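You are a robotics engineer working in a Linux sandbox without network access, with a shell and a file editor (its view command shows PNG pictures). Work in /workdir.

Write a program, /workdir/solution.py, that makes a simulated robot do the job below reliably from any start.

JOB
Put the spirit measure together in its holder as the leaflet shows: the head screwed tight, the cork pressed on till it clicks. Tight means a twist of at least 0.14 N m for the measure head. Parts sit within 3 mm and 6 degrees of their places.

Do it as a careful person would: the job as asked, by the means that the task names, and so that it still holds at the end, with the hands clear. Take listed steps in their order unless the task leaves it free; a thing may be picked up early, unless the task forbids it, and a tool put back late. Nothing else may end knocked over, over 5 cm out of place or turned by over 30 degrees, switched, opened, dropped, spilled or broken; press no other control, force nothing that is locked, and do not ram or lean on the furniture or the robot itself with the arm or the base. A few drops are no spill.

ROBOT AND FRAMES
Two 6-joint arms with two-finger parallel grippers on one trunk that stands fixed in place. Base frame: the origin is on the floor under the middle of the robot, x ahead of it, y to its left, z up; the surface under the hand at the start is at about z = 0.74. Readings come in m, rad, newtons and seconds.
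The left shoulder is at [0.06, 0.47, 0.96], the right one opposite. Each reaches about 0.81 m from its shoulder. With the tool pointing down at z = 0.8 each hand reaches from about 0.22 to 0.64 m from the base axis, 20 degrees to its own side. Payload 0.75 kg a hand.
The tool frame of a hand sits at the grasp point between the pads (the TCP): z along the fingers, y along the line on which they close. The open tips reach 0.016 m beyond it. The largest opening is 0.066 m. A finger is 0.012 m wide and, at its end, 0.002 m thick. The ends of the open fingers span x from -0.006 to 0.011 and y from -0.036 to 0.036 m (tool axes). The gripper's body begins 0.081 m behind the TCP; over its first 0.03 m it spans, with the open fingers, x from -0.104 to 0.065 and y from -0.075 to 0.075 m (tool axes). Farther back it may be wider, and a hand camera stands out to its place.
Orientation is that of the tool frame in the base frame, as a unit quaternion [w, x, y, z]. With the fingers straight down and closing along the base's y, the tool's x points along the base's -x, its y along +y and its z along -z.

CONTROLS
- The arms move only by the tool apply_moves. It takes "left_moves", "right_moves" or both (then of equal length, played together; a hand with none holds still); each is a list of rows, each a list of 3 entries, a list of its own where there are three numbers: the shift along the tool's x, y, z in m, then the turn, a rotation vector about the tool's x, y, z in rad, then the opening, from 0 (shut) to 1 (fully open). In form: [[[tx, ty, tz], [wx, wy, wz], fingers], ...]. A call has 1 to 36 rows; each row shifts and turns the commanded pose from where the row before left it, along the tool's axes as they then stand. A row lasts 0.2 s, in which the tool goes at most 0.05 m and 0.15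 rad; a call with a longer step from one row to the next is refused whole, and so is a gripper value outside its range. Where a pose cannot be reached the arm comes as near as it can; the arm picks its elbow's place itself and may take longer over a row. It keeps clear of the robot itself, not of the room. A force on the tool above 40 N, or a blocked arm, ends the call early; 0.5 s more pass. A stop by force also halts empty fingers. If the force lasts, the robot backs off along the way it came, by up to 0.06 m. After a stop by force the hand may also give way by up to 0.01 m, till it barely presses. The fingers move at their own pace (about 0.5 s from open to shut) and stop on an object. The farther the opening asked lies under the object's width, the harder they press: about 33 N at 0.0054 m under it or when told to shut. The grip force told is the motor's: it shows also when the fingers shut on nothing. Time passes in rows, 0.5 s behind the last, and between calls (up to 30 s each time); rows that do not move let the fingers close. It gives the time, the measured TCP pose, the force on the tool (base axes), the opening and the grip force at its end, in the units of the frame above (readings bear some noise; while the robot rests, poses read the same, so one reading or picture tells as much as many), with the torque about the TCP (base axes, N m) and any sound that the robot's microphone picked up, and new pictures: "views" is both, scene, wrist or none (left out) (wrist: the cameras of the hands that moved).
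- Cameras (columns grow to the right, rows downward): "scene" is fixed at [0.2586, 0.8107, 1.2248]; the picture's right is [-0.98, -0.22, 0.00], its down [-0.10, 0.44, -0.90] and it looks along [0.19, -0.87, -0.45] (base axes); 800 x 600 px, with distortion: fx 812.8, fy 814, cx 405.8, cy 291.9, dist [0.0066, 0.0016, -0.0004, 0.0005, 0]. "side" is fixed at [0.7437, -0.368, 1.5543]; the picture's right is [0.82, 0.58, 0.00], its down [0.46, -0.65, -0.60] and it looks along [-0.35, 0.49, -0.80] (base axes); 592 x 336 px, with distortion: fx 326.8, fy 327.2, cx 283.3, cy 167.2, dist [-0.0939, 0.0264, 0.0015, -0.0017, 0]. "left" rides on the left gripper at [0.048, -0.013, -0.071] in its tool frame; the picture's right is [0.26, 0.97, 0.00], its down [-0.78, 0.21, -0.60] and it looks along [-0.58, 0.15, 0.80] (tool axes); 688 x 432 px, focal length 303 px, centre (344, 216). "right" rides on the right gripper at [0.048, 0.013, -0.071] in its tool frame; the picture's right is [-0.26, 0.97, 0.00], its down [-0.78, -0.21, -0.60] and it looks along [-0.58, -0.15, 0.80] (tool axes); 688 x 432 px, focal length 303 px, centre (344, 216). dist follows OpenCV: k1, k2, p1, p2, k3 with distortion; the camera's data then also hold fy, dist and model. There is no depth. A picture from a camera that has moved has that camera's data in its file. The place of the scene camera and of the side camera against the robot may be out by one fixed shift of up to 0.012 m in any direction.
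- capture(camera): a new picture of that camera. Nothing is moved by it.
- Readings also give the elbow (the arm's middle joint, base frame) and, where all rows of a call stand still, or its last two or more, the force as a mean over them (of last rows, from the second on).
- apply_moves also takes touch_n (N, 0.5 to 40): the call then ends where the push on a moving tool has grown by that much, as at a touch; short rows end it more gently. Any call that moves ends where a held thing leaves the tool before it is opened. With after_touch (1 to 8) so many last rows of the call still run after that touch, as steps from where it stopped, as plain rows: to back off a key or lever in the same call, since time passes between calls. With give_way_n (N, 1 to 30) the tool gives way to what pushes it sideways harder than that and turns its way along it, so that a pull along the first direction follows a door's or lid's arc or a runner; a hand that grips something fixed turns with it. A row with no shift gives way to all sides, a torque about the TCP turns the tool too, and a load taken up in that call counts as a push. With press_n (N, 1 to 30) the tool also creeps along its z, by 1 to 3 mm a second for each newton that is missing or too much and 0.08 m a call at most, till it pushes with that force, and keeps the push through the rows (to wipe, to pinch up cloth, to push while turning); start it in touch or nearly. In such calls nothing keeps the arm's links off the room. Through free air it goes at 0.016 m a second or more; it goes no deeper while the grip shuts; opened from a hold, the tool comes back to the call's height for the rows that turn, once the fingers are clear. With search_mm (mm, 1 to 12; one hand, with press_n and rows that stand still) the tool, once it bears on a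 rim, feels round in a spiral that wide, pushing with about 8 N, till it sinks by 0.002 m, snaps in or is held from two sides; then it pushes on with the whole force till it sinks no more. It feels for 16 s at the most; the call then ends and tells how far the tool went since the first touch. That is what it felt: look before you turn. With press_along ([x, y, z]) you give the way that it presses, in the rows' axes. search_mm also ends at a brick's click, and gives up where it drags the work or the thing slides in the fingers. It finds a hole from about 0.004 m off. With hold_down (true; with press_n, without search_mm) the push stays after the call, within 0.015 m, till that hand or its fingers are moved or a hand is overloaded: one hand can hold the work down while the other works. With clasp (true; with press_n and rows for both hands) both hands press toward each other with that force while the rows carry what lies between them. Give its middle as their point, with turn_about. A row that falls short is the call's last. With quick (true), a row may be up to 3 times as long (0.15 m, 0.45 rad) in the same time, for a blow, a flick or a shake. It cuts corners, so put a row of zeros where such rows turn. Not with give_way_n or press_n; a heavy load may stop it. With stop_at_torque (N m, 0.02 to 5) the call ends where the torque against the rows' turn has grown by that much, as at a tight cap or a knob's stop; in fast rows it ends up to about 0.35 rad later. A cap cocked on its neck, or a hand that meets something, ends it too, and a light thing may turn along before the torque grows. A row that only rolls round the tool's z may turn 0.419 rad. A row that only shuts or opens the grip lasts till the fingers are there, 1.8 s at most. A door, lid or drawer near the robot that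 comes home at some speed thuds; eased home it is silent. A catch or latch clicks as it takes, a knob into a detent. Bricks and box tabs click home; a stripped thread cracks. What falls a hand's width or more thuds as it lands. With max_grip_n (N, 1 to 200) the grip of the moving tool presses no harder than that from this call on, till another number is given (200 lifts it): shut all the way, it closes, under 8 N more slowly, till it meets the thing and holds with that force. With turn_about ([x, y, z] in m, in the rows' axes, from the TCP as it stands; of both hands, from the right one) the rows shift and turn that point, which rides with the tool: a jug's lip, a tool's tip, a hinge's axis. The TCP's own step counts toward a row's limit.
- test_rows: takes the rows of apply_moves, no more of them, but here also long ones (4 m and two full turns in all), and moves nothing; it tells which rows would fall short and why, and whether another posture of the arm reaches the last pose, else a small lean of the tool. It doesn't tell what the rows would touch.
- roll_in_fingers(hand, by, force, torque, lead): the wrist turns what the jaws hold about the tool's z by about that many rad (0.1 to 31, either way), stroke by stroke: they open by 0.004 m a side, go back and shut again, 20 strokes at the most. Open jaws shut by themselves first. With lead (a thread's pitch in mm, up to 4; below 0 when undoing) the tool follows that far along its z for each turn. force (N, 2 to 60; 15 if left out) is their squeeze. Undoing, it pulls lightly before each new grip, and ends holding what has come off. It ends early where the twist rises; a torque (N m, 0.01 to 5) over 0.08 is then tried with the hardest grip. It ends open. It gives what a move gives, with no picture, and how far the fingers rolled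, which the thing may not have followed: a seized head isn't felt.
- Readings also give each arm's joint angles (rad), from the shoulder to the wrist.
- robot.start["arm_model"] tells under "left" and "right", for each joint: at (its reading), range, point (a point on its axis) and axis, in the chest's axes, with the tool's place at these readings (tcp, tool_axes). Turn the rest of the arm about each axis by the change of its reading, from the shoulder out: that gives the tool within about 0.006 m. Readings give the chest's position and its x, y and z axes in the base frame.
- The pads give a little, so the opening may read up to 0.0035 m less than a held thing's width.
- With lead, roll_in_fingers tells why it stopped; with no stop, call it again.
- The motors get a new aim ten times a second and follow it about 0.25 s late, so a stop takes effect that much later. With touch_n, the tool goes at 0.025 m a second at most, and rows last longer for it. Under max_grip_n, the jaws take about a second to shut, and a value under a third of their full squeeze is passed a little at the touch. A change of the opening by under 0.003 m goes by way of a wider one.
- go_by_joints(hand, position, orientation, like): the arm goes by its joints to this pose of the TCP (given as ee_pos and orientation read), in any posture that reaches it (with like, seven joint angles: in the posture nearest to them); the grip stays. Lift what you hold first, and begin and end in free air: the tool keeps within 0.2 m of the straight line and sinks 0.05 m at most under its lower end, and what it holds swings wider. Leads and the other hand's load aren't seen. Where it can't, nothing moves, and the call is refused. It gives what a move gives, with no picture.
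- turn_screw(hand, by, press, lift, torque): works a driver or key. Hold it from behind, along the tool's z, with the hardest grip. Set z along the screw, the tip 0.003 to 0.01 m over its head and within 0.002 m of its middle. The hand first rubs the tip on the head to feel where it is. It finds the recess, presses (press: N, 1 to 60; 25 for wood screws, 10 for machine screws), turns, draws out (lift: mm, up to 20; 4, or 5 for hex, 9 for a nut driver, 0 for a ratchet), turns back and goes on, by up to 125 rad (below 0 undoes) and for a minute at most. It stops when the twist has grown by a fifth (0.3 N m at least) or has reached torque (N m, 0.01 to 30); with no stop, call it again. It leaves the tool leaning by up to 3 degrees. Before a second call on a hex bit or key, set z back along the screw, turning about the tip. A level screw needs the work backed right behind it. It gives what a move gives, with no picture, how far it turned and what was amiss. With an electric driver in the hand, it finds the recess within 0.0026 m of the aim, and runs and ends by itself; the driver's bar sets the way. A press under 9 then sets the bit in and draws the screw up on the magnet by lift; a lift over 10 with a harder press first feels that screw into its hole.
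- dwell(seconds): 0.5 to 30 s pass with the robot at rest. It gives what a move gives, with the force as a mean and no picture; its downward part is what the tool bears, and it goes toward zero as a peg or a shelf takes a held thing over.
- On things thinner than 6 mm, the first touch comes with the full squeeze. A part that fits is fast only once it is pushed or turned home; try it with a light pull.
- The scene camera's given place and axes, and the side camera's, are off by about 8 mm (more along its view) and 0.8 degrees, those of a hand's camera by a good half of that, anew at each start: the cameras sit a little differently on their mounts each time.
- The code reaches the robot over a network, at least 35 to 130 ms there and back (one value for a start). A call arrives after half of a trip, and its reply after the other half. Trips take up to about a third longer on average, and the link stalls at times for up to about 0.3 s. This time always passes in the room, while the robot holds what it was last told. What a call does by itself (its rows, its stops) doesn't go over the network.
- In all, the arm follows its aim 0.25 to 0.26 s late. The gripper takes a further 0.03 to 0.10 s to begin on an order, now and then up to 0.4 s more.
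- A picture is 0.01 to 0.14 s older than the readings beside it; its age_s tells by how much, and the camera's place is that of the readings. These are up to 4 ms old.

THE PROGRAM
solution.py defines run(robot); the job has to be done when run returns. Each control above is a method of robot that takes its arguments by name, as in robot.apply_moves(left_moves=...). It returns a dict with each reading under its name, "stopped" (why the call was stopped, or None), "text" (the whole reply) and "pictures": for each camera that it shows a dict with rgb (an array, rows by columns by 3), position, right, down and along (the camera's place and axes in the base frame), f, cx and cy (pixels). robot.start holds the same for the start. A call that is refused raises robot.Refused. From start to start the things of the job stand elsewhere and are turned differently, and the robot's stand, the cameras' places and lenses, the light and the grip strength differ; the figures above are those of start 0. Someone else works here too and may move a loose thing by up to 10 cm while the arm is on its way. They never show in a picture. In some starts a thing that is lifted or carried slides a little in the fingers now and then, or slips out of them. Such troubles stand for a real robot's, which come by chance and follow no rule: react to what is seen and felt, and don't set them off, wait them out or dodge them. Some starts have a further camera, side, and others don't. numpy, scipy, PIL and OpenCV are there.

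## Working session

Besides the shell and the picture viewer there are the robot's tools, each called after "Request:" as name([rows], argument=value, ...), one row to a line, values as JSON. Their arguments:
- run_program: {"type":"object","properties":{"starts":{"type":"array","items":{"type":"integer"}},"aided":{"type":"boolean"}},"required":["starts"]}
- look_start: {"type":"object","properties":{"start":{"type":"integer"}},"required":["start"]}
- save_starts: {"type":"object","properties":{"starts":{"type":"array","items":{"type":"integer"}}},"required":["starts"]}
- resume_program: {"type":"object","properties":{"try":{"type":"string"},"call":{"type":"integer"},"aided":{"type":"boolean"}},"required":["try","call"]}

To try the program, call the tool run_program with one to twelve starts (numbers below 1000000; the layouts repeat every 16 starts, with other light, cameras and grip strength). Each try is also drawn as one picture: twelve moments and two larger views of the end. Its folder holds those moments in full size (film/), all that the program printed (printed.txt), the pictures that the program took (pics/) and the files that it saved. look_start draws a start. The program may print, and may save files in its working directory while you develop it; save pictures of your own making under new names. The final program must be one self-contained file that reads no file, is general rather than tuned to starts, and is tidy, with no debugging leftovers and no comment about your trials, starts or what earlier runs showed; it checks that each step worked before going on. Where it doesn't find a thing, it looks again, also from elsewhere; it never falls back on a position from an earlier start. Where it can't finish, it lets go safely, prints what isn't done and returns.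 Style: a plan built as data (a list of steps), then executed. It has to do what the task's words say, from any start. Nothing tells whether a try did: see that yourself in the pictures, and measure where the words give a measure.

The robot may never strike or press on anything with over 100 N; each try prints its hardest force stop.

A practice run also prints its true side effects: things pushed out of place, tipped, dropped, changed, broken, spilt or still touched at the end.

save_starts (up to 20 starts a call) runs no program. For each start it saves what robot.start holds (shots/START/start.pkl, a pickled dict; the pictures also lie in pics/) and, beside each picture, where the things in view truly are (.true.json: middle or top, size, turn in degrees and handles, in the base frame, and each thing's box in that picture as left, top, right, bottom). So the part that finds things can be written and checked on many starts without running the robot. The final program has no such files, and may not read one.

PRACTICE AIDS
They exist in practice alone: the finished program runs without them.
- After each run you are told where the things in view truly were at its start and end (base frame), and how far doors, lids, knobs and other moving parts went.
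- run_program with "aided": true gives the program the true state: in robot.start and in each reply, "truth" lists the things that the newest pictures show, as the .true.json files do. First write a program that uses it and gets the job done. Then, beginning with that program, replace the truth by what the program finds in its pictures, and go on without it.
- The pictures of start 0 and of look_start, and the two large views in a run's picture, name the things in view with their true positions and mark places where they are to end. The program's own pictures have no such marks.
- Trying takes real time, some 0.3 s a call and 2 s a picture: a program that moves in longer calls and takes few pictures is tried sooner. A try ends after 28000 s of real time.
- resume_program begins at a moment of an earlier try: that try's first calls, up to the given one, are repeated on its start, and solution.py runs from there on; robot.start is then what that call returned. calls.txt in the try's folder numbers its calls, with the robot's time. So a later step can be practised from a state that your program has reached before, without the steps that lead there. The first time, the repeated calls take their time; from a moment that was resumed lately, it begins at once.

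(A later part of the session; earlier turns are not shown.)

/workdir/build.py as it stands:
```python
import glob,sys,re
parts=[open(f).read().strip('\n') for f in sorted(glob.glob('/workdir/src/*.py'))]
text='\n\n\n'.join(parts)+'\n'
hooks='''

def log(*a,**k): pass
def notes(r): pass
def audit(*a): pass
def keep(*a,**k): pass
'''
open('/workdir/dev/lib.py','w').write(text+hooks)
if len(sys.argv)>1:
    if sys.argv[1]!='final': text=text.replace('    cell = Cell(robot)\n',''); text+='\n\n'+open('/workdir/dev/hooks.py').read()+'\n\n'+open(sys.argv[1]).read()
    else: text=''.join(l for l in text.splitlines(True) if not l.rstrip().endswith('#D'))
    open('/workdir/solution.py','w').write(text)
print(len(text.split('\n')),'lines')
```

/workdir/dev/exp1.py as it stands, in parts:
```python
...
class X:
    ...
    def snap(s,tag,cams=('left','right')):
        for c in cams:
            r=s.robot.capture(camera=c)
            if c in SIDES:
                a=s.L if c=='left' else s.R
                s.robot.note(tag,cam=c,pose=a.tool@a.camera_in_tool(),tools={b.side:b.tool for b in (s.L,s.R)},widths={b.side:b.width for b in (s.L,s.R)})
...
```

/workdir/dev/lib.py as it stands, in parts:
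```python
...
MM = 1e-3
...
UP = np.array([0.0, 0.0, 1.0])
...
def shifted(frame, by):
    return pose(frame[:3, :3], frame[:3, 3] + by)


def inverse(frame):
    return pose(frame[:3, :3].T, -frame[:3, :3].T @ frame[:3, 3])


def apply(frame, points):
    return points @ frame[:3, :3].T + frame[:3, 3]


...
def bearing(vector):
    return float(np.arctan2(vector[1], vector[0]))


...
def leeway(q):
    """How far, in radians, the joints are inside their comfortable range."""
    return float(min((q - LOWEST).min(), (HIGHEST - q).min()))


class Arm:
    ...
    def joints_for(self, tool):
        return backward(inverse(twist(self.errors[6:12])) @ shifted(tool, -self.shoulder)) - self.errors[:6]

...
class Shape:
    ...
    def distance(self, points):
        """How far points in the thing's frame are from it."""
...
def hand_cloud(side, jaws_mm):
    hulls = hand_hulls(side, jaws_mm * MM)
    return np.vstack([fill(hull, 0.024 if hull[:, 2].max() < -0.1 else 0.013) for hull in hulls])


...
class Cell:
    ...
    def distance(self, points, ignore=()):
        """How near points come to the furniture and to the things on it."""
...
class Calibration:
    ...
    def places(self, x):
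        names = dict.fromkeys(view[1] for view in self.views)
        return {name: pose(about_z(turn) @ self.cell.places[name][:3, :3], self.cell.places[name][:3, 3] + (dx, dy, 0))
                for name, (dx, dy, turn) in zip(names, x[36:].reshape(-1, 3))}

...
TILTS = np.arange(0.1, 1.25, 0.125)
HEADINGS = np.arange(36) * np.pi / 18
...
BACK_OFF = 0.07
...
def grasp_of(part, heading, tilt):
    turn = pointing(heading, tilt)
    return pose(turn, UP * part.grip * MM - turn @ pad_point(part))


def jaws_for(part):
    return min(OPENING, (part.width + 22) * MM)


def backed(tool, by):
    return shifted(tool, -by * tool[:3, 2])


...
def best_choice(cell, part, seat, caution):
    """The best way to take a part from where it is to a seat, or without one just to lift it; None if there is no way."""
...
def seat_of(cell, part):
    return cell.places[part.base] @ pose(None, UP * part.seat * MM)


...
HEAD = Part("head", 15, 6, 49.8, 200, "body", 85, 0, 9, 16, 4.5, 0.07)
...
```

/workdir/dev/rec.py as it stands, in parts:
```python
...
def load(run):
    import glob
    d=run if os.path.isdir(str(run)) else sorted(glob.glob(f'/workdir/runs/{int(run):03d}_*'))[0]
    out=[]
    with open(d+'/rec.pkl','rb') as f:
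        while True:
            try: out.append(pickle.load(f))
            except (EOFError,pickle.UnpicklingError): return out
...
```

```bash
cd /workdir; grep -n "log(\|keep(\|audit(\|#D\|notes(\|traceback\|time\." solution.py; sed -n '/^def measure_load/,/^# ----.*taking/p' solution.py; sed -n '/^def persist/,/^def clear_holder/p' solution.py; tail -36 solution.py
```

```text
877:    return np.exp(-0.5 * (((np.log(colours + 4) @ TINT_AXES - tint) / spread) ** 2).sum(2)).mean(1)
def measure_load(cell, arm, slid=0.008, leant=0.3, trust=1.0):
    """See how the part sits in the hand, at the assembly; it has most likely slid and leant no farther than so.

    Where it doesn't show plainly there, it is looked for leaning more, and hanging lower.
    A small change, which may be noise, is taken over only as far as it is trusted.
    """
    pictures = [cell.picture(side) for side in (arm.side, arm.partner.side)]
    tool, name, part = arm.tool_at(pictures[0].q), arm.load, PARTS[arm.load]
    before, pads = tool @ arm.held, apply(tool, pad_point(part))
    near = lattice(span(slid, 0.001), span(0.002, 0.001), span(slid, 0.001)) @ tool[:3, :3].T
    lower = lattice(span(0.004, 0.001), span(0.004, 0.001), -np.arange(0, HEIGHT[name] - (part.grip + part.depth - 17) * MM, MM))
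    sideways, frame, score = unit(np.cross(tool[:3, 1], before[:3, 2])), before, 0
    passes = [(near, [0], span(leant, 0.06)), (near, span(0.24, 0.12) if name == "seal" else [0], span(0.9, 0.12)),
              (lower, [0], span(0.12, 0.06))]
    for shifts, rolls, leans in passes[:1 if name == "spring" else 3]:
        turns = sorted((roll * sideways + lean * tool[:3, 1] for roll in rolls for lean in leans), key=norm)
        seen, shown = observe(cell, name, phases(name, [turned(before, turn, pads) for turn in turns]), shifts, pictures)
        if shown > max(SHOWN, score + 0.1):
            frame, score = seen, shown
        if score > PLAIN:
            break
    if score > SHOWN:
        same = apart(before, frame)[0] < 0.0025 and before[:3, 2] @ frame[:3, 2] > np.cos(0.07)
        arm.held = inverse(tool) @ (between(before, frame, trust) if same else frame)
    return score > SHOWN


def measure_seated(cell, part):
    """See how a part that was let go sits in the assembly, or hangs on its rim; None if it doesn't show there."""
    seat, pictures = seat_of(cell, part), [cell.picture(side) for side in SIDES]
    square = pose(cell.places[part.name][:3, :3] if part.name == "body" else seat[:3, :3], seat[:3, 3])
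    heights = np.arange(34 if part.name == "spring" else -10, part.mouth + 3) * MM
    shifts = lattice(span(0.002, 0.001), span(0.002, 0.001), heights)
    results = [observe(cell, part.name, phases(part.name, [square]), shifts, pictures)]
    if part.name in HANGING and (results[0][1] < 0.45 or part.name == "seal"):
        top = shifted(seat, UP * (part.mouth - 2) * MM)
        guesses = [turned(top, about_z(way)[:, 0] * lean) for lean in HANGING[part.name] for way in HEADINGS[::2]]
        results.append(observe(cell, part.name, [top] + guesses, lattice(*[span(0.006, 0.0012)] * 3), pictures))
    if part.name in COLOURED:
        rise, gain, most = COLOURED[part.name]
        results = [(frame, score * min(most, gain * sum(tint_of(part.name, shifted(frame, UP * rise), one) for one in pictures)))
                   for frame, score in results]
    frame, score = max(results, key=lambda result: result[1])
    return frame if score > PLAIN else None


# ---------------------------------------------------------------- taking and putting
def persist(cell, attempt, failure):
    """Repeat an attempt until it succeeds, looking for any part that gets lost, and starting afresh after other trouble."""
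    for _ in range(8):
        try:
            if attempt():
                return
        except Lost as lost:
            print(f"Looking again: {lost}.")
            recover(cell, lost.name, lost.near)
        except Trouble as trouble:
            print(f"Starting the step afresh: {trouble}.")
            leave(cell)
    raise Trouble(failure)


def set_aside(cell, part):
    """Move a part to a free place or, if there is no getting at it, a loose part that is close by."""
    here = cell.places[part.name][:3, 3]
    gaps = {other: norm(cell.places[other.name][:3, 3] - here) for other in PARTS.values() if other.name not in cell.built}
    for other in sorted(gaps, key=gaps.get):
        choice = gaps[other] < 0.09 and choose(cell, other, None)
        if choice:
            take(cell, other, choice)
            return put_down(cell, choice.arm)
    raise Lost(part.name, here)


def clear_holder(cell):
    ("put the plunger in", fit_part, PLUNGER),
    ("lay the seal in", fit_part, SEAL),
    ("put the chamber on", fit_part, CHAMBER),
    ("put the head on", fit_part, HEAD),
    ("screw the head tight", screw_tight, HEAD),
    ("press the cork on", press_on, CORK),
]


def leave(cell):
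    """Put down what a hand still holds, and take both hands clear."""
    for arm in cell.arms:
        try:
            if arm.load:
                if over_holder(cell, arm.tool @ arm.held):
                    lift_to(cell, arm, PARTS[arm.load], PARTS[arm.load].clear * MM + HOVER)
                put_down(cell, arm)
            elif arm.jaws == 0:
                withdraw(arm, HEAD)
            cell.park(arm)
        except Exception as trouble:
            print(f"The {arm.side} hand stays where it is: {trouble}.")


def run(robot):
    cell = Cell(robot)
    for number, (title, action, *arguments) in enumerate(PLAN):
        try:
            action(cell, *arguments)
            print(f"Done: {title}.")
        except Exception as trouble:
            print(f"Stopped: {trouble}. Not done: {'; '.join(step[0] for step in PLAN[number:])}.")
            break
    else:
        print("The measure is put together.")
    leave(cell)
```

```bash
cd /workdir; cp -r src src_034; python build.py final; python dev/lint.py | grep -v "unused local"; md5sum solution.py; ls runs | tail -3
```

```text
2126 lines
undefined set()
unused {'finger_edges', 'run'}
unread attrs set()
long []
0e921b858d6cc5052e14e2f6e0599b91  solution.py
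033_start59
033_start61
033_start62
```

Request:
run_program(starts=[75,76,77,78,79,80,81,82,83,84], aided=false)

```text
start 75: the program ran to its end; ended at 851 s after 517 calls; force stops 0; side effects: none; picture: runs/034_start75/film.png
truly, at the start (base frame, m): measure body middle [0.519, 0.225, 0.787], turned -46.0 degrees; measure spring middle [0.519, -0.163, 0.751], turned 79.0 degrees; brass plunger middle [0.402, -0.024, 0.763], turned 98.0 degrees; red seal middle [0.405, -0.262, 0.76], turned -80.0 degrees; clear chamber middle [0.318, 0.083, 0.758], turned 131.0 degrees; measure head middle [0.564, 0.334, 0.765], turned 9.0 degrees; tapered cork middle [0.554, 0.144, 0.752], turned -160.0 degrees; draining board middle [0.394, -0.201, 0.751], turned -80.0 degrees
truly, at the end (base frame, m): measure body middle [0.48, 0.08, 0.795], turned -90.0 degrees; measure spring middle [0.48, 0.08, 0.805], turned 34.0 degrees; brass plunger middle [0.48, 0.081, 0.825], turned 108.0 degrees; red seal middle [0.48, 0.08, 0.796], turned -121.0 degrees; clear chamber middle [0.48, 0.08, 0.817], turned -172.0 degrees; measure head middle [0.48, 0.08, 0.854], turned -111.0 degrees; tapered cork middle [0.48, 0.08, 0.866], turned -100.0 degrees; draining board middle [0.394, -0.201, 0.751], turned -80.0 degrees
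Done: find the holder and the parts.
Done: clear the holder.
Done: stand the body in the holder.
Done: drop the spring in.
Done: put the plunger in.
Done: lay the seal in.
Done: put the chamber on.
Looking again: the head is not where it should be.
Done: put the head on.
Done: screw the head tight.
Done: press the cork on.
The measure is put together.

start 76: the program ran to its end; ended at 851 s after 539 calls; force stops 0; side effects: none; picture: runs/034_start76/film.png
truly, at the start (base frame, m): measure body middle [0.386, 0.111, 0.787], turned -124.0 degrees; measure spring middle [0.512, -0.16, 0.751], turned -165.0 degrees; brass plunger middle [0.504, -0.235, 0.771], turned 177.0 degrees; red seal middle [0.479, -0.348, 0.76], turned -87.0 degrees; clear chamber middle [0.507, 0.254, 0.758], turned 104.0 degrees; measure head middle [0.602, 0.233, 0.765], turned -13.0 degrees; tapered cork middle [0.532, 0.038, 0.752], turned -152.0 degrees; draining board middle [0.475, -0.286, 0.751], turned -87.0 degrees
truly, at the end (base frame, m): measure body middle [0.53, -0.07, 0.795], turned -90.0 degrees; measure spring middle [0.53, -0.071, 0.805], turned 170.0 degrees; brass plunger middle [0.53, -0.071, 0.825], turned -142.0 degrees; red seal middle [0.53, -0.07, 0.796], turned -128.0 degrees; clear chamber middle [0.531, -0.07, 0.817], turned 32.0 degrees; measure head middle [0.53, -0.07, 0.854], turned -140.0 degrees; tapered cork middle [0.53, -0.07, 0.866], turned -149.0 degrees; draining board middle [0.473, -0.287, 0.751], turned -88.0 degrees
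Done: find the holder and the parts.
Done: clear the holder.
Done: stand the body in the holder.
Done: drop the spring in.
Done: put the plunger in.
Done: lay the seal in.
Done: put the chamber on.
Taking a new grip: the head sits badly in the hand.
Done: put the head on.
Done: screw the head tight.
Done: press the cork on.
The measure is put together.

start 77: the program ran to its end; ended at 945 s after 589 calls; force stops 0; side effects: none; picture: runs/034_start77/film.png
truly, at the start (base frame, m): measure body middle [0.556, 0.205, 0.787], turned -79.0 degrees; measure spring middle [0.659, -0.13, 0.751], turned 94.0 degrees; brass plunger middle [0.62, -0.298, 0.763], turned 134.0 degrees; red seal middle [0.407, -0.248, 0.76], turned -102.0 degrees; clear chamber middle [0.422, 0.202, 0.758], turned 138.0 degrees; measure head middle [0.449, 0.294, 0.765], turned -77.0 degrees; tapered cork middle [0.38, 0.102, 0.752], turned 0.0 degrees; blue tasting glass middle [0.53, -0.92, 0.77], turned -90.0 degrees; green tasting glass middle [0.44, -1.0, 0.77], turned -90.0 degrees; leaflet middle [0.776, 0.136, 0.873], turned -100.0 degrees
truly, at the end (base frame, m): measure body middle [0.48, 0.081, 0.795], turned -90.0 degrees; brass plunger middle [0.48, 0.081, 0.825], turned 147.0 degrees; red seal middle [0.479, 0.081, 0.796], turned -122.0 degrees; clear chamber middle [0.48, 0.081, 0.817], turned 177.0 degrees; measure head middle [0.48, 0.081, 0.854], turned 112.0 degrees; tapered cork middle [0.48, 0.081, 0.866], turned 10.0 degrees; draining board middle [0.419, -0.188, 0.751], turned -102.0 degrees
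Done: find the holder and the parts.
Done: clear the holder.
Looking again: the body is not where it should be.
Done: stand the body in the holder.
Done: drop the spring in.
Done: put the plunger in.
Done: lay the seal in.
Done: put the chamber on.
Done: put the head on.
Done: screw the head tight.
Done: press the cork on.
The measure is put together.

start 78: the program ran to its end; ended at 668 s after 403 calls; force stops 0; side effects: none; picture: runs/034_start78/film.png
truly, at the start (base frame, m): measure body middle [0.567, -0.02, 0.787], turned -153.0 degrees; measure spring middle [0.535, -0.107, 0.751], turned -6.0 degrees; brass plunger middle [0.477, -0.124, 0.771], turned -176.0 degrees; red seal middle [0.532, -0.388, 0.76], turned -102.0 degrees; clear chamber middle [0.436, 0.139, 0.758], turned 10.0 degrees; measure head middle [0.684, 0.147, 0.765], turned -65.0 degrees; tapered cork middle [0.616, -0.142, 0.752], turned 104.0 degrees; draining board middle [0.545, -0.327, 0.751], turned -102.0 degrees
truly, at the end (base frame, m): measure body middle [0.48, -0.119, 0.795], turned -90.0 degrees; measure spring middle [0.48, -0.12, 0.805], turned 41.0 degrees; brass plunger middle [0.48, -0.12, 0.825], turned 173.0 degrees; red seal middle [0.48, -0.119, 0.796], turned -118.0 degrees; clear chamber middle [0.479, -0.118, 0.817], turned 31.0 degrees; measure head middle [0.684, 0.147, 0.765], turned -65.0 degrees; tapered cork middle [0.616, -0.142, 0.752], turned 104.0 degrees; draining board middle [0.545, -0.327, 0.751], turned -102.0 degrees
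Done: find the holder and the parts.
Done: clear the holder.
Done: stand the body in the holder.
Done: drop the spring in.
Done: put the plunger in.
Done: lay the seal in.
Done: put the chamber on.
Looking again: the head is not where it should be.
Looking again: the head is not where it should be.
Looking again: the head is not where it should be.
Looking again: the head is not where it should be.
Looking again: the head is not where it should be.
Looking again: the head is not where it should be.
Looking again: the head is not where it should be.
Looking again: the head is not where it should be.
Stopped: the head does not stay in its place. Not done: put the head on; screw the head tight; press the cork on.

start 79: the program ran to its end; ended at 862 s after 520 calls; force stops 0; side effects: none; picture: runs/034_start79/film.png
truly, at the start (base frame, m): measure body middle [0.393, 0.09, 0.787], turned 85.0 degrees; measure spring middle [0.389, -0.121, 0.751], turned 110.0 degrees; brass plunger middle [0.419, -0.01, 0.763], turned -156.0 degrees; red seal middle [0.593, -0.255, 0.76], turned -73.0 degrees; clear chamber middle [0.41, 0.18, 0.758], turned -46.0 degrees; measure head middle [0.502, 0.109, 0.765], turned -58.0 degrees; tapered cork middle [0.512, -0.373, 0.752], turned 61.0 degrees; draining board middle [0.575, -0.196, 0.751], turned -73.0 degrees
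truly, at the end (base frame, m): measure body middle [0.53, -0.02, 0.795], turned 90.0 degrees; brass plunger middle [0.529, -0.02, 0.825], turned -138.0 degrees; red seal middle [0.53, -0.021, 0.796], turned -94.0 degrees; clear chamber middle [0.53, -0.021, 0.817], turned -5.0 degrees; measure head middle [0.53, -0.02, 0.854], turned -130.0 degrees; tapered cork middle [0.53, -0.02, 0.866], turned 21.0 degrees; draining board middle [0.574, -0.196, 0.751], turned -73.0 degrees
Done: find the holder and the parts.
Done: clear the holder.
Done: stand the body in the holder.
Done: drop the spring in.
Done: put the plunger in.
Done: lay the seal in.
Done: put the chamber on.
Done: put the head on.
Done: screw the head tight.
Done: press the cork on.
The measure is put together.

start 80: the program ran to its end; ended at 844 s after 525 calls; force stops 0; side effects: none; picture: runs/034_start80/film.png
truly, at the start (base frame, m): measure body middle [0.409, 0.341, 0.787], turned -67.0 degrees; measure spring middle [0.558, 0.085, 0.751], turned 25.0 degrees; brass plunger middle [0.582, -0.217, 0.763], turned -53.0 degrees; red seal middle [0.395, -0.237, 0.76], turned -103.0 degrees; clear chamber middle [0.614, 0.22, 0.758], turned -66.0 degrees; measure head middle [0.389, 0.236, 0.765], turned 154.0 degrees; tapered cork middle [0.536, -0.01, 0.752], turned 179.0 degrees; draining board middle [0.409, -0.177, 0.751], turned -103.0 degrees
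truly, at the end (base frame, m): measure body middle [0.48, 0.079, 0.795], turned -90.0 degrees; measure spring middle [0.479, 0.079, 0.805], turned 106.0 degrees; brass plunger middle [0.48, 0.079, 0.825], turned -91.0 degrees; red seal middle [0.48, 0.079, 0.796], turned -151.0 degrees; clear chamber middle [0.48, 0.079, 0.817], turned -127.0 degrees; measure head middle [0.48, 0.079, 0.854], turned -17.0 degrees; tapered cork middle [0.48, 0.079, 0.866], turned 149.0 degrees; draining board middle [0.409, -0.177, 0.751], turned -103.0 degrees
Done: find the holder and the parts.
Done: clear the holder.
Done: stand the body in the holder.
Done: drop the spring in.
Done: put the plunger in.
Done: lay the seal in.
Done: put the chamber on.
Done: put the head on.
Done: screw the head tight.
Looking again: the cork is not where it should be.
Done: press the cork on.
The measure is put together.

start 81: the program ran to its end; ended at 927 s after 613 calls; force stops 0; side effects: none; picture: runs/034_start81/film.png
truly, at the start (base frame, m): measure body middle [0.565, 0.283, 0.787], turned 50.0 degrees; measure spring middle [0.614, -0.045, 0.751], turned 178.0 degrees; brass plunger middle [0.486, -0.081, 0.763], turned 76.0 degrees; red seal middle [0.359, -0.185, 0.76], turned -111.0 degrees; clear chamber middle [0.461, 0.096, 0.758], turned -71.0 degrees; measure head middle [0.455, 0.275, 0.765], turned -10.0 degrees; tapered cork middle [0.542, -0.16, 0.752], turned 124.0 degrees; draining board middle [0.381, -0.128, 0.751], turned -111.0 degrees
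truly, at the end (base frame, m): measure body middle [0.53, 0.03, 0.795], turned 90.0 degrees; measure spring middle [0.53, 0.03, 0.805], turned -177.0 degrees; brass plunger middle [0.53, 0.03, 0.825], turned 45.0 degrees; red seal middle [0.53, 0.03, 0.796], turned -118.0 degrees; clear chamber middle [0.53, 0.03, 0.817], turned -112.0 degrees; measure head middle [0.53, 0.03, 0.854], turned -60.0 degrees; tapered cork middle [0.53, 0.03, 0.866], turned -166.0 degrees; draining board middle [0.383, -0.127, 0.751], turned -110.0 degrees
Done: find the holder and the parts.
Done: clear the holder.
Done: stand the body in the holder.
Done: drop the spring in.
Done: put the plunger in.
The seal has slipped out of the hand.
The seal does not sit right.
Done: lay the seal in.
Done: put the chamber on.
Done: put the head on.
Done: screw the head tight.
Done: press the cork on.
The measure is put together.

start 82: the program ran to its end; ended at 807 s after 517 calls; force stops 0; side effects: none; picture: runs/034_start82/film.png
truly, at the start (base frame, m): measure body middle [0.568, 0.023, 0.787], turned 73.0 degrees; measure spring middle [0.504, -0.106, 0.751], turned -142.0 degrees; brass plunger middle [0.527, -0.163, 0.763], turned 119.0 degrees; red seal middle [0.49, -0.378, 0.76], turned -102.0 degrees; clear chamber middle [0.444, 0.097, 0.758], turned -155.0 degrees; measure head middle [0.523, 0.163, 0.765], turned -102.0 degrees; tapered cork middle [0.376, 0.043, 0.752], turned 144.0 degrees; draining board middle [0.503, -0.317, 0.751], turned -102.0 degrees
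truly, at the end (base frame, m): measure body middle [0.48, -0.02, 0.795], turned 90.0 degrees; measure spring middle [0.479, -0.021, 0.805], turned -147.0 degrees; brass plunger middle [0.479, -0.02, 0.825], turned 109.0 degrees; red seal middle [0.479, -0.02, 0.796], turned -121.0 degrees; clear chamber middle [0.479, -0.02, 0.817], turned 151.0 degrees; measure head middle [0.48, -0.02, 0.854], turned 98.0 degrees; tapered cork middle [0.48, -0.02, 0.866], turned 153.0 degrees; draining board middle [0.501, -0.317, 0.751], turned -103.0 degrees
Done: find the holder and the parts.
Done: clear the holder.
Done: stand the body in the holder.
Done: drop the spring in.
Done: put the plunger in.
Done: lay the seal in.
Done: put the chamber on.
Done: put the head on.
Done: screw the head tight.
Done: press the cork on.
The measure is put together.

start 83: the program ran to its end; ended at 726 s after 442 calls; force stops 0; side effects: none; picture: runs/034_start83/film.png
truly, at the start (base frame, m): measure body middle [0.432, 0.109, 0.787], turned -108.0 degrees; measure spring middle [0.538, -0.067, 0.751], turned 67.0 degrees; brass plunger middle [0.438, -0.173, 0.763], turned -84.0 degrees; red seal middle [0.623, -0.264, 0.76], turned -86.0 degrees; clear chamber middle [0.479, 0.424, 0.758], turned -39.0 degrees; measure head middle [0.64, 0.358, 0.765], turned -75.0 degrees; tapered cork middle [0.419, -0.071, 0.752], turned -63.0 degrees; draining board middle [0.619, -0.203, 0.751], turned -86.0 degrees
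truly, at the end (base frame, m): measure body middle [0.53, 0.03, 0.795], turned -90.0 degrees; brass plunger middle [0.529, 0.03, 0.825], turned -152.0 degrees; red seal middle [0.53, 0.03, 0.796], turned -91.0 degrees; clear chamber middle [0.53, 0.03, 0.817], turned -144.0 degrees; measure head middle [0.53, 0.03, 0.854], turned 124.0 degrees; tapered cork middle [0.53, 0.03, 0.866], turned -2.0 degrees
Done: find the holder and the parts.
Done: clear the holder.
Done: stand the body in the holder.
Done: drop the spring in.
Done: put the plunger in.
Done: lay the seal in.
Done: put the chamber on.
Done: put the head on.
Done: screw the head tight.
Done: press the cork on.
The measure is put together.

start 84: the program ran to its end; ended at 693 s after 433 calls; force stops 0; side effects: none; picture: runs/034_start84/film.png
truly, at the start (base frame, m): measure body middle [0.549, -0.067, 0.787], turned -38.0 degrees; measure spring middle [0.51, 0.059, 0.751], turned -137.0 degrees; brass plunger middle [0.354, -0.214, 0.763], turned -65.0 degrees; red seal middle [0.508, -0.349, 0.76], turned -92.0 degrees; clear chamber middle [0.486, 0.107, 0.758], turned 1.0 degrees; measure head middle [0.335, 0.031, 0.765], turned -39.0 degrees; tapered cork middle [0.411, -0.202, 0.752], turned 139.0 degrees; draining board middle [0.51, -0.287, 0.751], turned -92.0 degrees
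truly, at the end (base frame, m): measure body middle [0.48, -0.07, 0.795], turned -91.0 degrees; measure spring middle [0.48, -0.07, 0.805], turned 163.0 degrees; brass plunger middle [0.481, -0.07, 0.825], turned 6.0 degrees; red seal middle [0.48, -0.069, 0.796], turned -117.0 degrees; clear chamber middle [0.48, -0.069, 0.817], turned 39.0 degrees; measure head middle [0.48, -0.07, 0.854], turned -130.0 degrees; tapered cork middle [0.48, -0.07, 0.866], turned -141.0 degrees; draining board middle [0.509, -0.286, 0.751], turned -93.0 degrees
Done: find the holder and the parts.
Done: clear the holder.
Done: stand the body in the holder.
Done: drop the spring in.
Done: put the plunger in.
Done: lay the seal in.
Done: put the chamber on.
Done: put the head on.
Done: screw the head tight.
Done: press the cork on.
The measure is put together.
```

View /workdir/runs/034_start78/film.png

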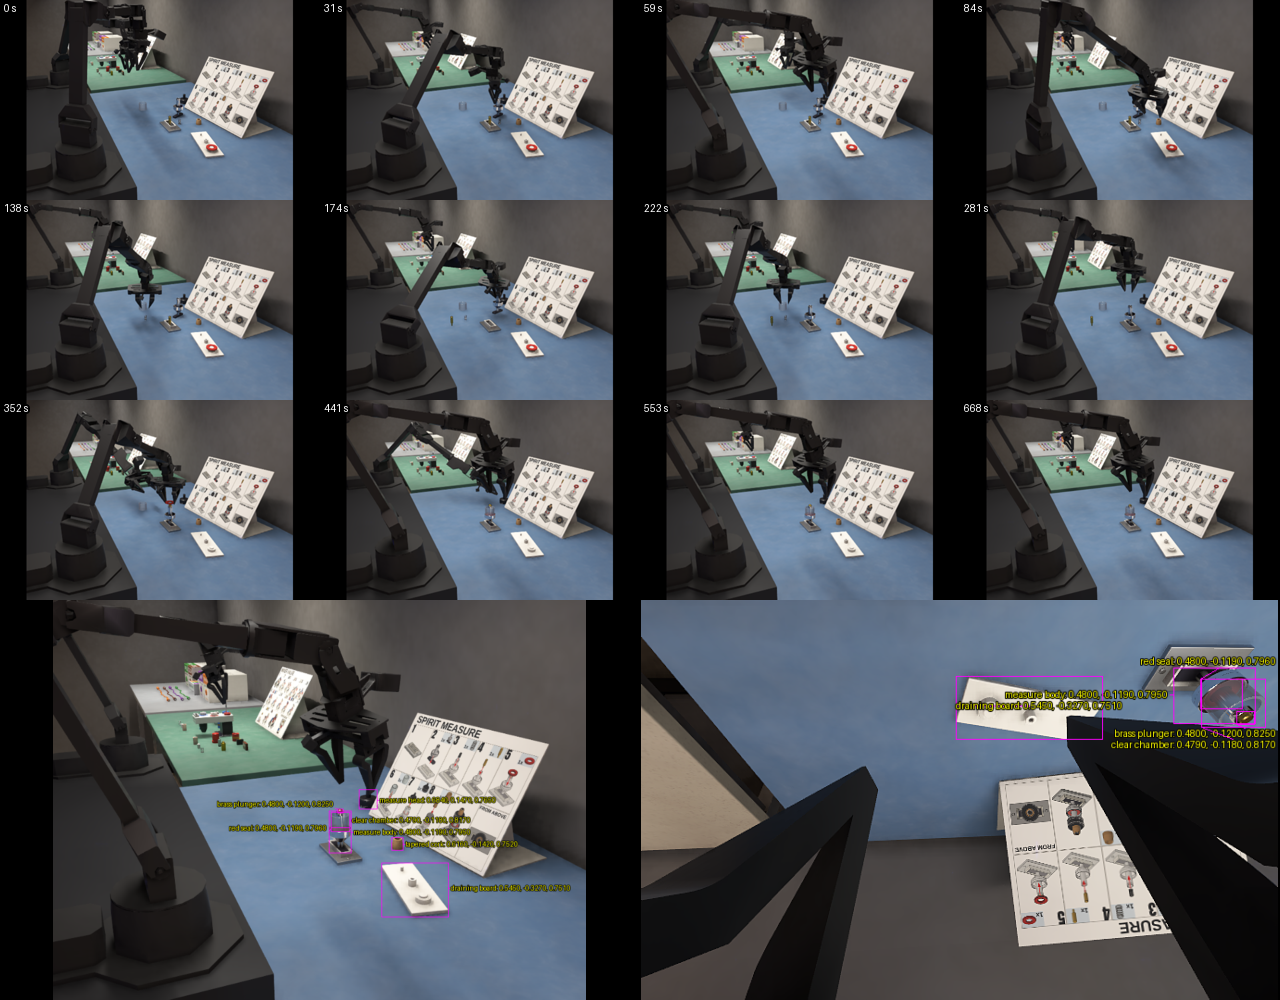

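```bash
cd /workdir; cp solution.py solution_034.py; tail -120 runs/034_start78/calls.txt | awk '{printf "%s:%s:%s ", $1,$2,$4} END{print ""}'; ls runs/034_start78/pics | grep png | tail -50 | tr '\n' ' '; ls -d runs/*start14 runs/*start30 runs/*start46 runs/*start62; grep -n "FIT head\|TAKE head\|PUT DOWN" runs/024_start30/log.txt; ls runs/024_start30/keep | grep check; ls runs/033_start62/keep | grep check
```

```text
284:430.9:capture 285:431.0:capture 286:436.1:apply_moves 287:440.9:apply_moves 288:440.9:capture 289:443.3:apply_moves 290:443.4:capture 291:446.1:apply_moves 292:446.1:capture 293:448.2:apply_moves 294:448.3:capture 295:451.6:apply_moves 296:455.0:apply_moves 297:455.1:capture 298:463.6:apply_moves 299:467.6:apply_moves 300:467.6:capture 301:470.2:apply_moves 302:470.3:capture 303:472.0:apply_moves 304:472.0:capture 305:473.7:apply_moves 306:473.8:capture 307:477.0:apply_moves 308:480.7:apply_moves 309:481.6:apply_moves 310:481.7:capture 311:483.7:apply_moves 312:483.8:capture 313:493.6:apply_moves 314:497.4:apply_moves 315:497.5:capture 316:499.0:apply_moves 317:499.0:capture 318:501.6:apply_moves 319:501.7:capture 320:503.8:apply_moves 321:503.9:capture 322:505.6:apply_moves 323:505.6:capture 324:509.1:apply_moves 325:512.7:apply_moves 326:512.8:capture 327:521.3:apply_moves 328:525.1:apply_moves 329:525.2:capture 330:526.6:apply_moves 331:526.7:capture 332:529.5:apply_moves 333:529.5:capture 334:531.0:apply_moves 335:531.1:capture 336:532.8:apply_moves 337:532.9:capture 338:535.7:apply_moves 339:539.7:apply_moves 340:540.7:apply_moves 341:540.8:capture 342:542.7:apply_moves 343:542.7:capture 344:552.8:apply_moves 345:556.6:apply_moves 346:556.7:capture 347:559.7:apply_moves 348:559.8:capture 349:561.5:apply_moves 350:562.5:apply_moves 351:562.6:capture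 352:565.5:apply_moves 353:565.6:capture 354:568.4:apply_moves 355:572.4:apply_moves 356:572.5:capture 357:574.0:apply_moves 358:574.0:capture 359:582.9:apply_moves 360:586.7:apply_moves 361:587.7:apply_moves 362:587.8:capture 363:590.1:apply_moves 364:590.2:capture 365:591.7:apply_moves 366:591.8:capture 367:595.0:apply_moves 368:595.0:capture 369:598.3:apply_moves 370:601.9:apply_moves 371:602.0:capture 372:603.9:apply_moves 373:604.0:capture 374:613.2:apply_moves 375:617.0:apply_moves 376:618.0:apply_moves 377:619.0:apply_moves 378:619.0:capture 379:622.0:apply_moves 380:622.1:capture 381:623.9:apply_moves 382:624.0:capture 383:625.9:apply_moves 384:626.0:capture 385:629.0:apply_moves 386:632.5:apply_moves 387:632.5:capture 388:640.3:apply_moves 389:644.1:apply_moves 390:644.2:capture 391:646.8:apply_moves 392:646.9:capture 393:648.6:apply_moves 394:648.6:capture 395:650.5:apply_moves 396:650.6:capture 397:653.0:apply_moves 398:656.9:apply_moves 399:657.9:apply_moves 400:657.9:capture 401:660.0:apply_moves 402:660.1:capture 403:668.3:apply_moves 
316_right.png 319_left.png 320_right.png 324_left.png 326_left.png 328_left.png 330_left.png 333_right.png 337_left.png 339_left.png 341_left.png 343_left.png 347_right.png 349_right.png 353_left.png 355_left.png 357_left.png 359_left.png 361_left.png 364_right.png 368_left.png 370_left.png 372_left.png 374_left.png 376_left.png 380_right.png 382_right.png 386_left.png 388_left.png 391_left.png 393_left.png 396_right.png 398_right.png 403_left.png 405_left.png 407_left.png 409_left.png 412_right.png 414_right.png 420_left.png 422_left.png 424_left.png 426_left.png 429_right.png 432_left.png 434_left.png 436_left.png 439_left.png 443_right.png 445_right.png runs/002_start14
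runs/011_start14
runs/024_start30
runs/033_start62
19:PUT DOWN plunger [ 0.3594 -0.0405  0.739 ] [-0.0054  0.0027]
127:FIT head left 1.68 tilt 0.85 t 502.9
001_check_1.pkl
006_check_2.pkl
017_check_3.pkl
025_check_4.pkl
032_check_5.pkl
040_check_6.pkl
047_check_7.pkl
054_check_8.pkl
057_check_9.pkl
064_check_10.pkl
001_check_1.pkl
006_check_2.pklls: cannot access 'runs/*start46': No such file or directory
```

```bash
cd /workdir/dev; cat > y1.py <<'E'
import lib, snap, glob, re, sys, numpy as np
from lib import *
np.set_printoptions(precision=3,suppress=True,linewidth=200)
lib.log=lambda *a,**k:None
for f in ('/workdir/runs/024_start30/keep/047_check_7.pkl','/workdir/runs/033_start62/keep/006_check_2.pkl'):
    cell=snap.load(f)['cell']; part=HEAD; place=cell.places['head']
    print({k:v[:2,3] for k,v in cell.places.items()}, 'leaflet yaw',bearing(cell.places['leaflet'][:3,0]), 'head in leaflet',apply(inverse(cell.places['leaflet']),place[:3,3]))
    for c in (1,.6,.3):
        for seat in (None,seat_of(cell,HEAD) if 'body' in cell.built else None):
            ch=best_choice(cell,HEAD,seat,c); print(c,seat is not None,ch and (ch.arm.side,round(ch.cost,2),round(np.arccos(-ch.grasp[2,2]),2),bearing(ch.grasp[:3,2])))
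    arm=cell.arms[0]
    for tilt in TILTS[2:]:
        row=[]
        for h in HEADINGS[[30,31,32,33,34,35,0,1,2]]:
            tool=place@grasp_of(part,h-bearing(place[:3,0]),tilt)
            cloud=hand_cloud(arm.side, round(jaws_for(part)/MM)); ends=cloud[:,2]>-0.012
            sl=min(leeway(arm.joints_for(one)) for one in [tool,shifted(tool,UP*.04),backed(tool,BACK_OFF)])
            room=min([cell.distance(apply(tool,cloud[ends]),['head','table'])+.004]+[cell.distance(apply(o,cloud[~ends]),['head']) for o in (tool,shifted(tool,UP*.03),backed(tool,.035))])
            row.append('%5.2f/%3.0f'%(sl,room*1e3))
        print(round(tilt,2),' '.join(row))
E
PYTHONPATH=.:$PYTHONPATH timeout 200 python y1.py; python - <<'E'
import json,glob
for f in sorted(glob.glob('/workdir/runs/034_start78/pics/3[12]*.json'))[:8]:
    d=json.load(open(f)); print(f[-14:],d['position'])
E
```

```text
{'holder': array([ 0.477, -0.117]), 'leaflet': array([ 0.669, -0.135]), 'board': array([ 0.542, -0.324]), 'cork': array([ 0.613, -0.139]), 'head': array([0.679, 0.15 ]), 'body': array([ 0.477, -0.117]), 'spring': array([ 0.477, -0.117]), 'plunger': array([ 0.477, -0.117]), 'seal': array([ 0.477, -0.117]), 'chamber': array([ 0.477, -0.117])} leaflet yaw 0.15 head in leaflet [0.052 0.281 0.   ]
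1 False ('left', np.float64(1.57), np.float64(0.73), -0.6981317007977322)
1 True ('left', np.float64(1.49), np.float64(0.85), -0.174532925199433)
0.6 False ('left', np.float64(1.57), np.float64(0.73), -0.6981317007977322)
0.6 True ('left', np.float64(1.49), np.float64(0.85), -0.174532925199433)
0.3 False ('left', np.float64(1.57), np.float64(0.73), -0.6981317007977322)
0.3 True ('left', np.float64(1.49), np.float64(0.85), -0.174532925199433)
0.35 -0.43/ 12 -0.43/ 20 -0.43/ 15 -0.43/ 17 -0.43/ 11 -0.43/  7 -0.43/  3 -0.43/ -0 -0.43/ -3
0.48 -0.43/ 27 -0.43/ 27 -0.43/ 26 -0.43/ 20 -0.43/ 15 -0.43/  9 -0.43/  4 -0.43/  2 -0.43/  0
0.6 -0.40/ 25 -0.11/ 25 -0.05/ 25 -0.03/ 23 -0.04/ 17 -0.07/ 13 -0.15/  8 -0.43/  4 -0.43/  0
0.72 -0.10/ 22 -0.02/ 22  0.02/ 22 -0.00/ 22  0.02/ 20  0.01/ 15 -0.05/  9 -0.16/  6 -0.43/  1
0.85 -0.06/ 16  0.02/ 16 -0.05/ 16 -0.23/ 16 -0.16/ 16  0.03/ 16 -0.01/ 12 -0.10/  6 -0.43/ -0
0.98 -0.05/  4  0.02/  4 -0.06/  4 -0.55/  4 -0.17/  4  0.02/  4 -0.00/  4 -0.09/  4 -0.27/ -1
1.1 -0.06/ -8  0.01/ -8 -0.14/ -8 -0.69/ -8 -0.41/ -8  0.03/ -8 -0.02/ -8 -0.10/ -8 -0.27/ -8
1.23 -0.09/-20 -0.02/-20 -0.30/-20 -0.73/-20 -0.51/-20 -0.09/-20 -0.05/-20 -0.14/-20 -0.31/-20
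{'holder': array([ 0.477, -0.117]), 'leaflet': array([ 0.669, -0.137]), 'board': array([ 0.541, -0.323]), 'seal': array([ 0.529, -0.383]), 'cork': array([ 0.612, -0.139]), 'head': array([0.678, 0.15 ]), 'chamber': array([0.432, 0.141]), 'body': array([ 0.563, -0.017]), 'spring': array([0.361, 0.   ]), 'plunger': array([ 0.36, -0.08])} leaflet yaw 0.12 head in leaflet [0.043 0.284 0.   ]
1 False ('left', np.float64(1.55), np.float64(0.73), -0.3490658503988658)
1 False ('left', np.float64(1.55), np.float64(0.73), -0.3490658503988658)
0.6 False ('left', np.float64(1.55), np.float64(0.73), -0.3490658503988658)
0.6 False ('left', np.float64(1.55), np.float64(0.73), -0.3490658503988658)
0.3 False ('left', np.float64(1.55), np.float64(0.73), -0.3490658503988658)
0.3 False ('left', np.float64(1.55), np.float64(0.73), -0.3490658503988658)
0.35 -0.42/ 17 -0.42/ 25 -0.42/ 19 -0.42/ 20 -0.42/ 15 -0.42/ 10 -0.42/  6 -0.42/  3 -0.42/  2
0.48 -0.42/ 27 -0.42/ 27 -0.42/ 27 -0.42/ 24 -0.42/ 17 -0.42/ 14 -0.42/ 10 -0.42/  6 -0.42/  3
0.6 -0.42/ 25 -0.11/ 25 -0.05/ 25 -0.03/ 25 -0.04/ 21 -0.07/ 16 -0.15/ 10 -0.42/  7 -0.42/  4
0.72 -0.10/ 22 -0.02/ 22  0.02/ 22 -0.01/ 22  0.02/ 22  0.01/ 17 -0.05/ 14 -0.16/  9 -0.42/  4
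0.85 -0.05/ 16  0.02/ 16 -0.06/ 16 -0.23/ 16 -0.15/ 16  0.04/ 16 -0.01/ 14 -0.10/ 10 -0.42/  4
0.98 -0.04/  4  0.02/  4 -0.06/  4 -0.57/  4 -0.16/  4  0.02/  4 -0.00/  4 -0.09/  4 -0.28/  3
1.1 -0.06/ -8  0.01/ -8 -0.15/ -8 -0.70/ -8 -0.40/ -8  0.03/ -8 -0.02/ -8 -0.11/ -8 -0.28/ -8
1.23 -0.09/-20 -0.02/-20 -0.31/-20 -0.74/-20 -0.51/-20 -0.09/-20 -0.05/-20 -0.14/-20 -0.32/-20
/315_left.json [0.4389, -0.0421, 0.842]
316_right.json [0.3003, -0.2883, 0.917]
/319_left.json [0.4205, 0.0048, 0.8861]
320_right.json [0.3002, -0.2883, 0.9168]
/324_left.json [0.5389, 0.1594, 0.8254]
/326_left.json [0.3676, 0.0935, 0.9424]
/328_left.json [0.4913, 0.175, 0.9759]
```

```bash
cd /workdir/dev; python - <<'E'
import cv2,numpy as np
P='/workdir/runs/034_start78/pics/'
im=[cv2.imread(P+n+'.png') for n in ('324_left','326_left','328_left','330_left')]
cv2.imwrite('/workdir/pics/a.png',np.vstack([np.hstack(im[:2]),np.hstack(im[2:])]))
E
```

```text
(no output)
```

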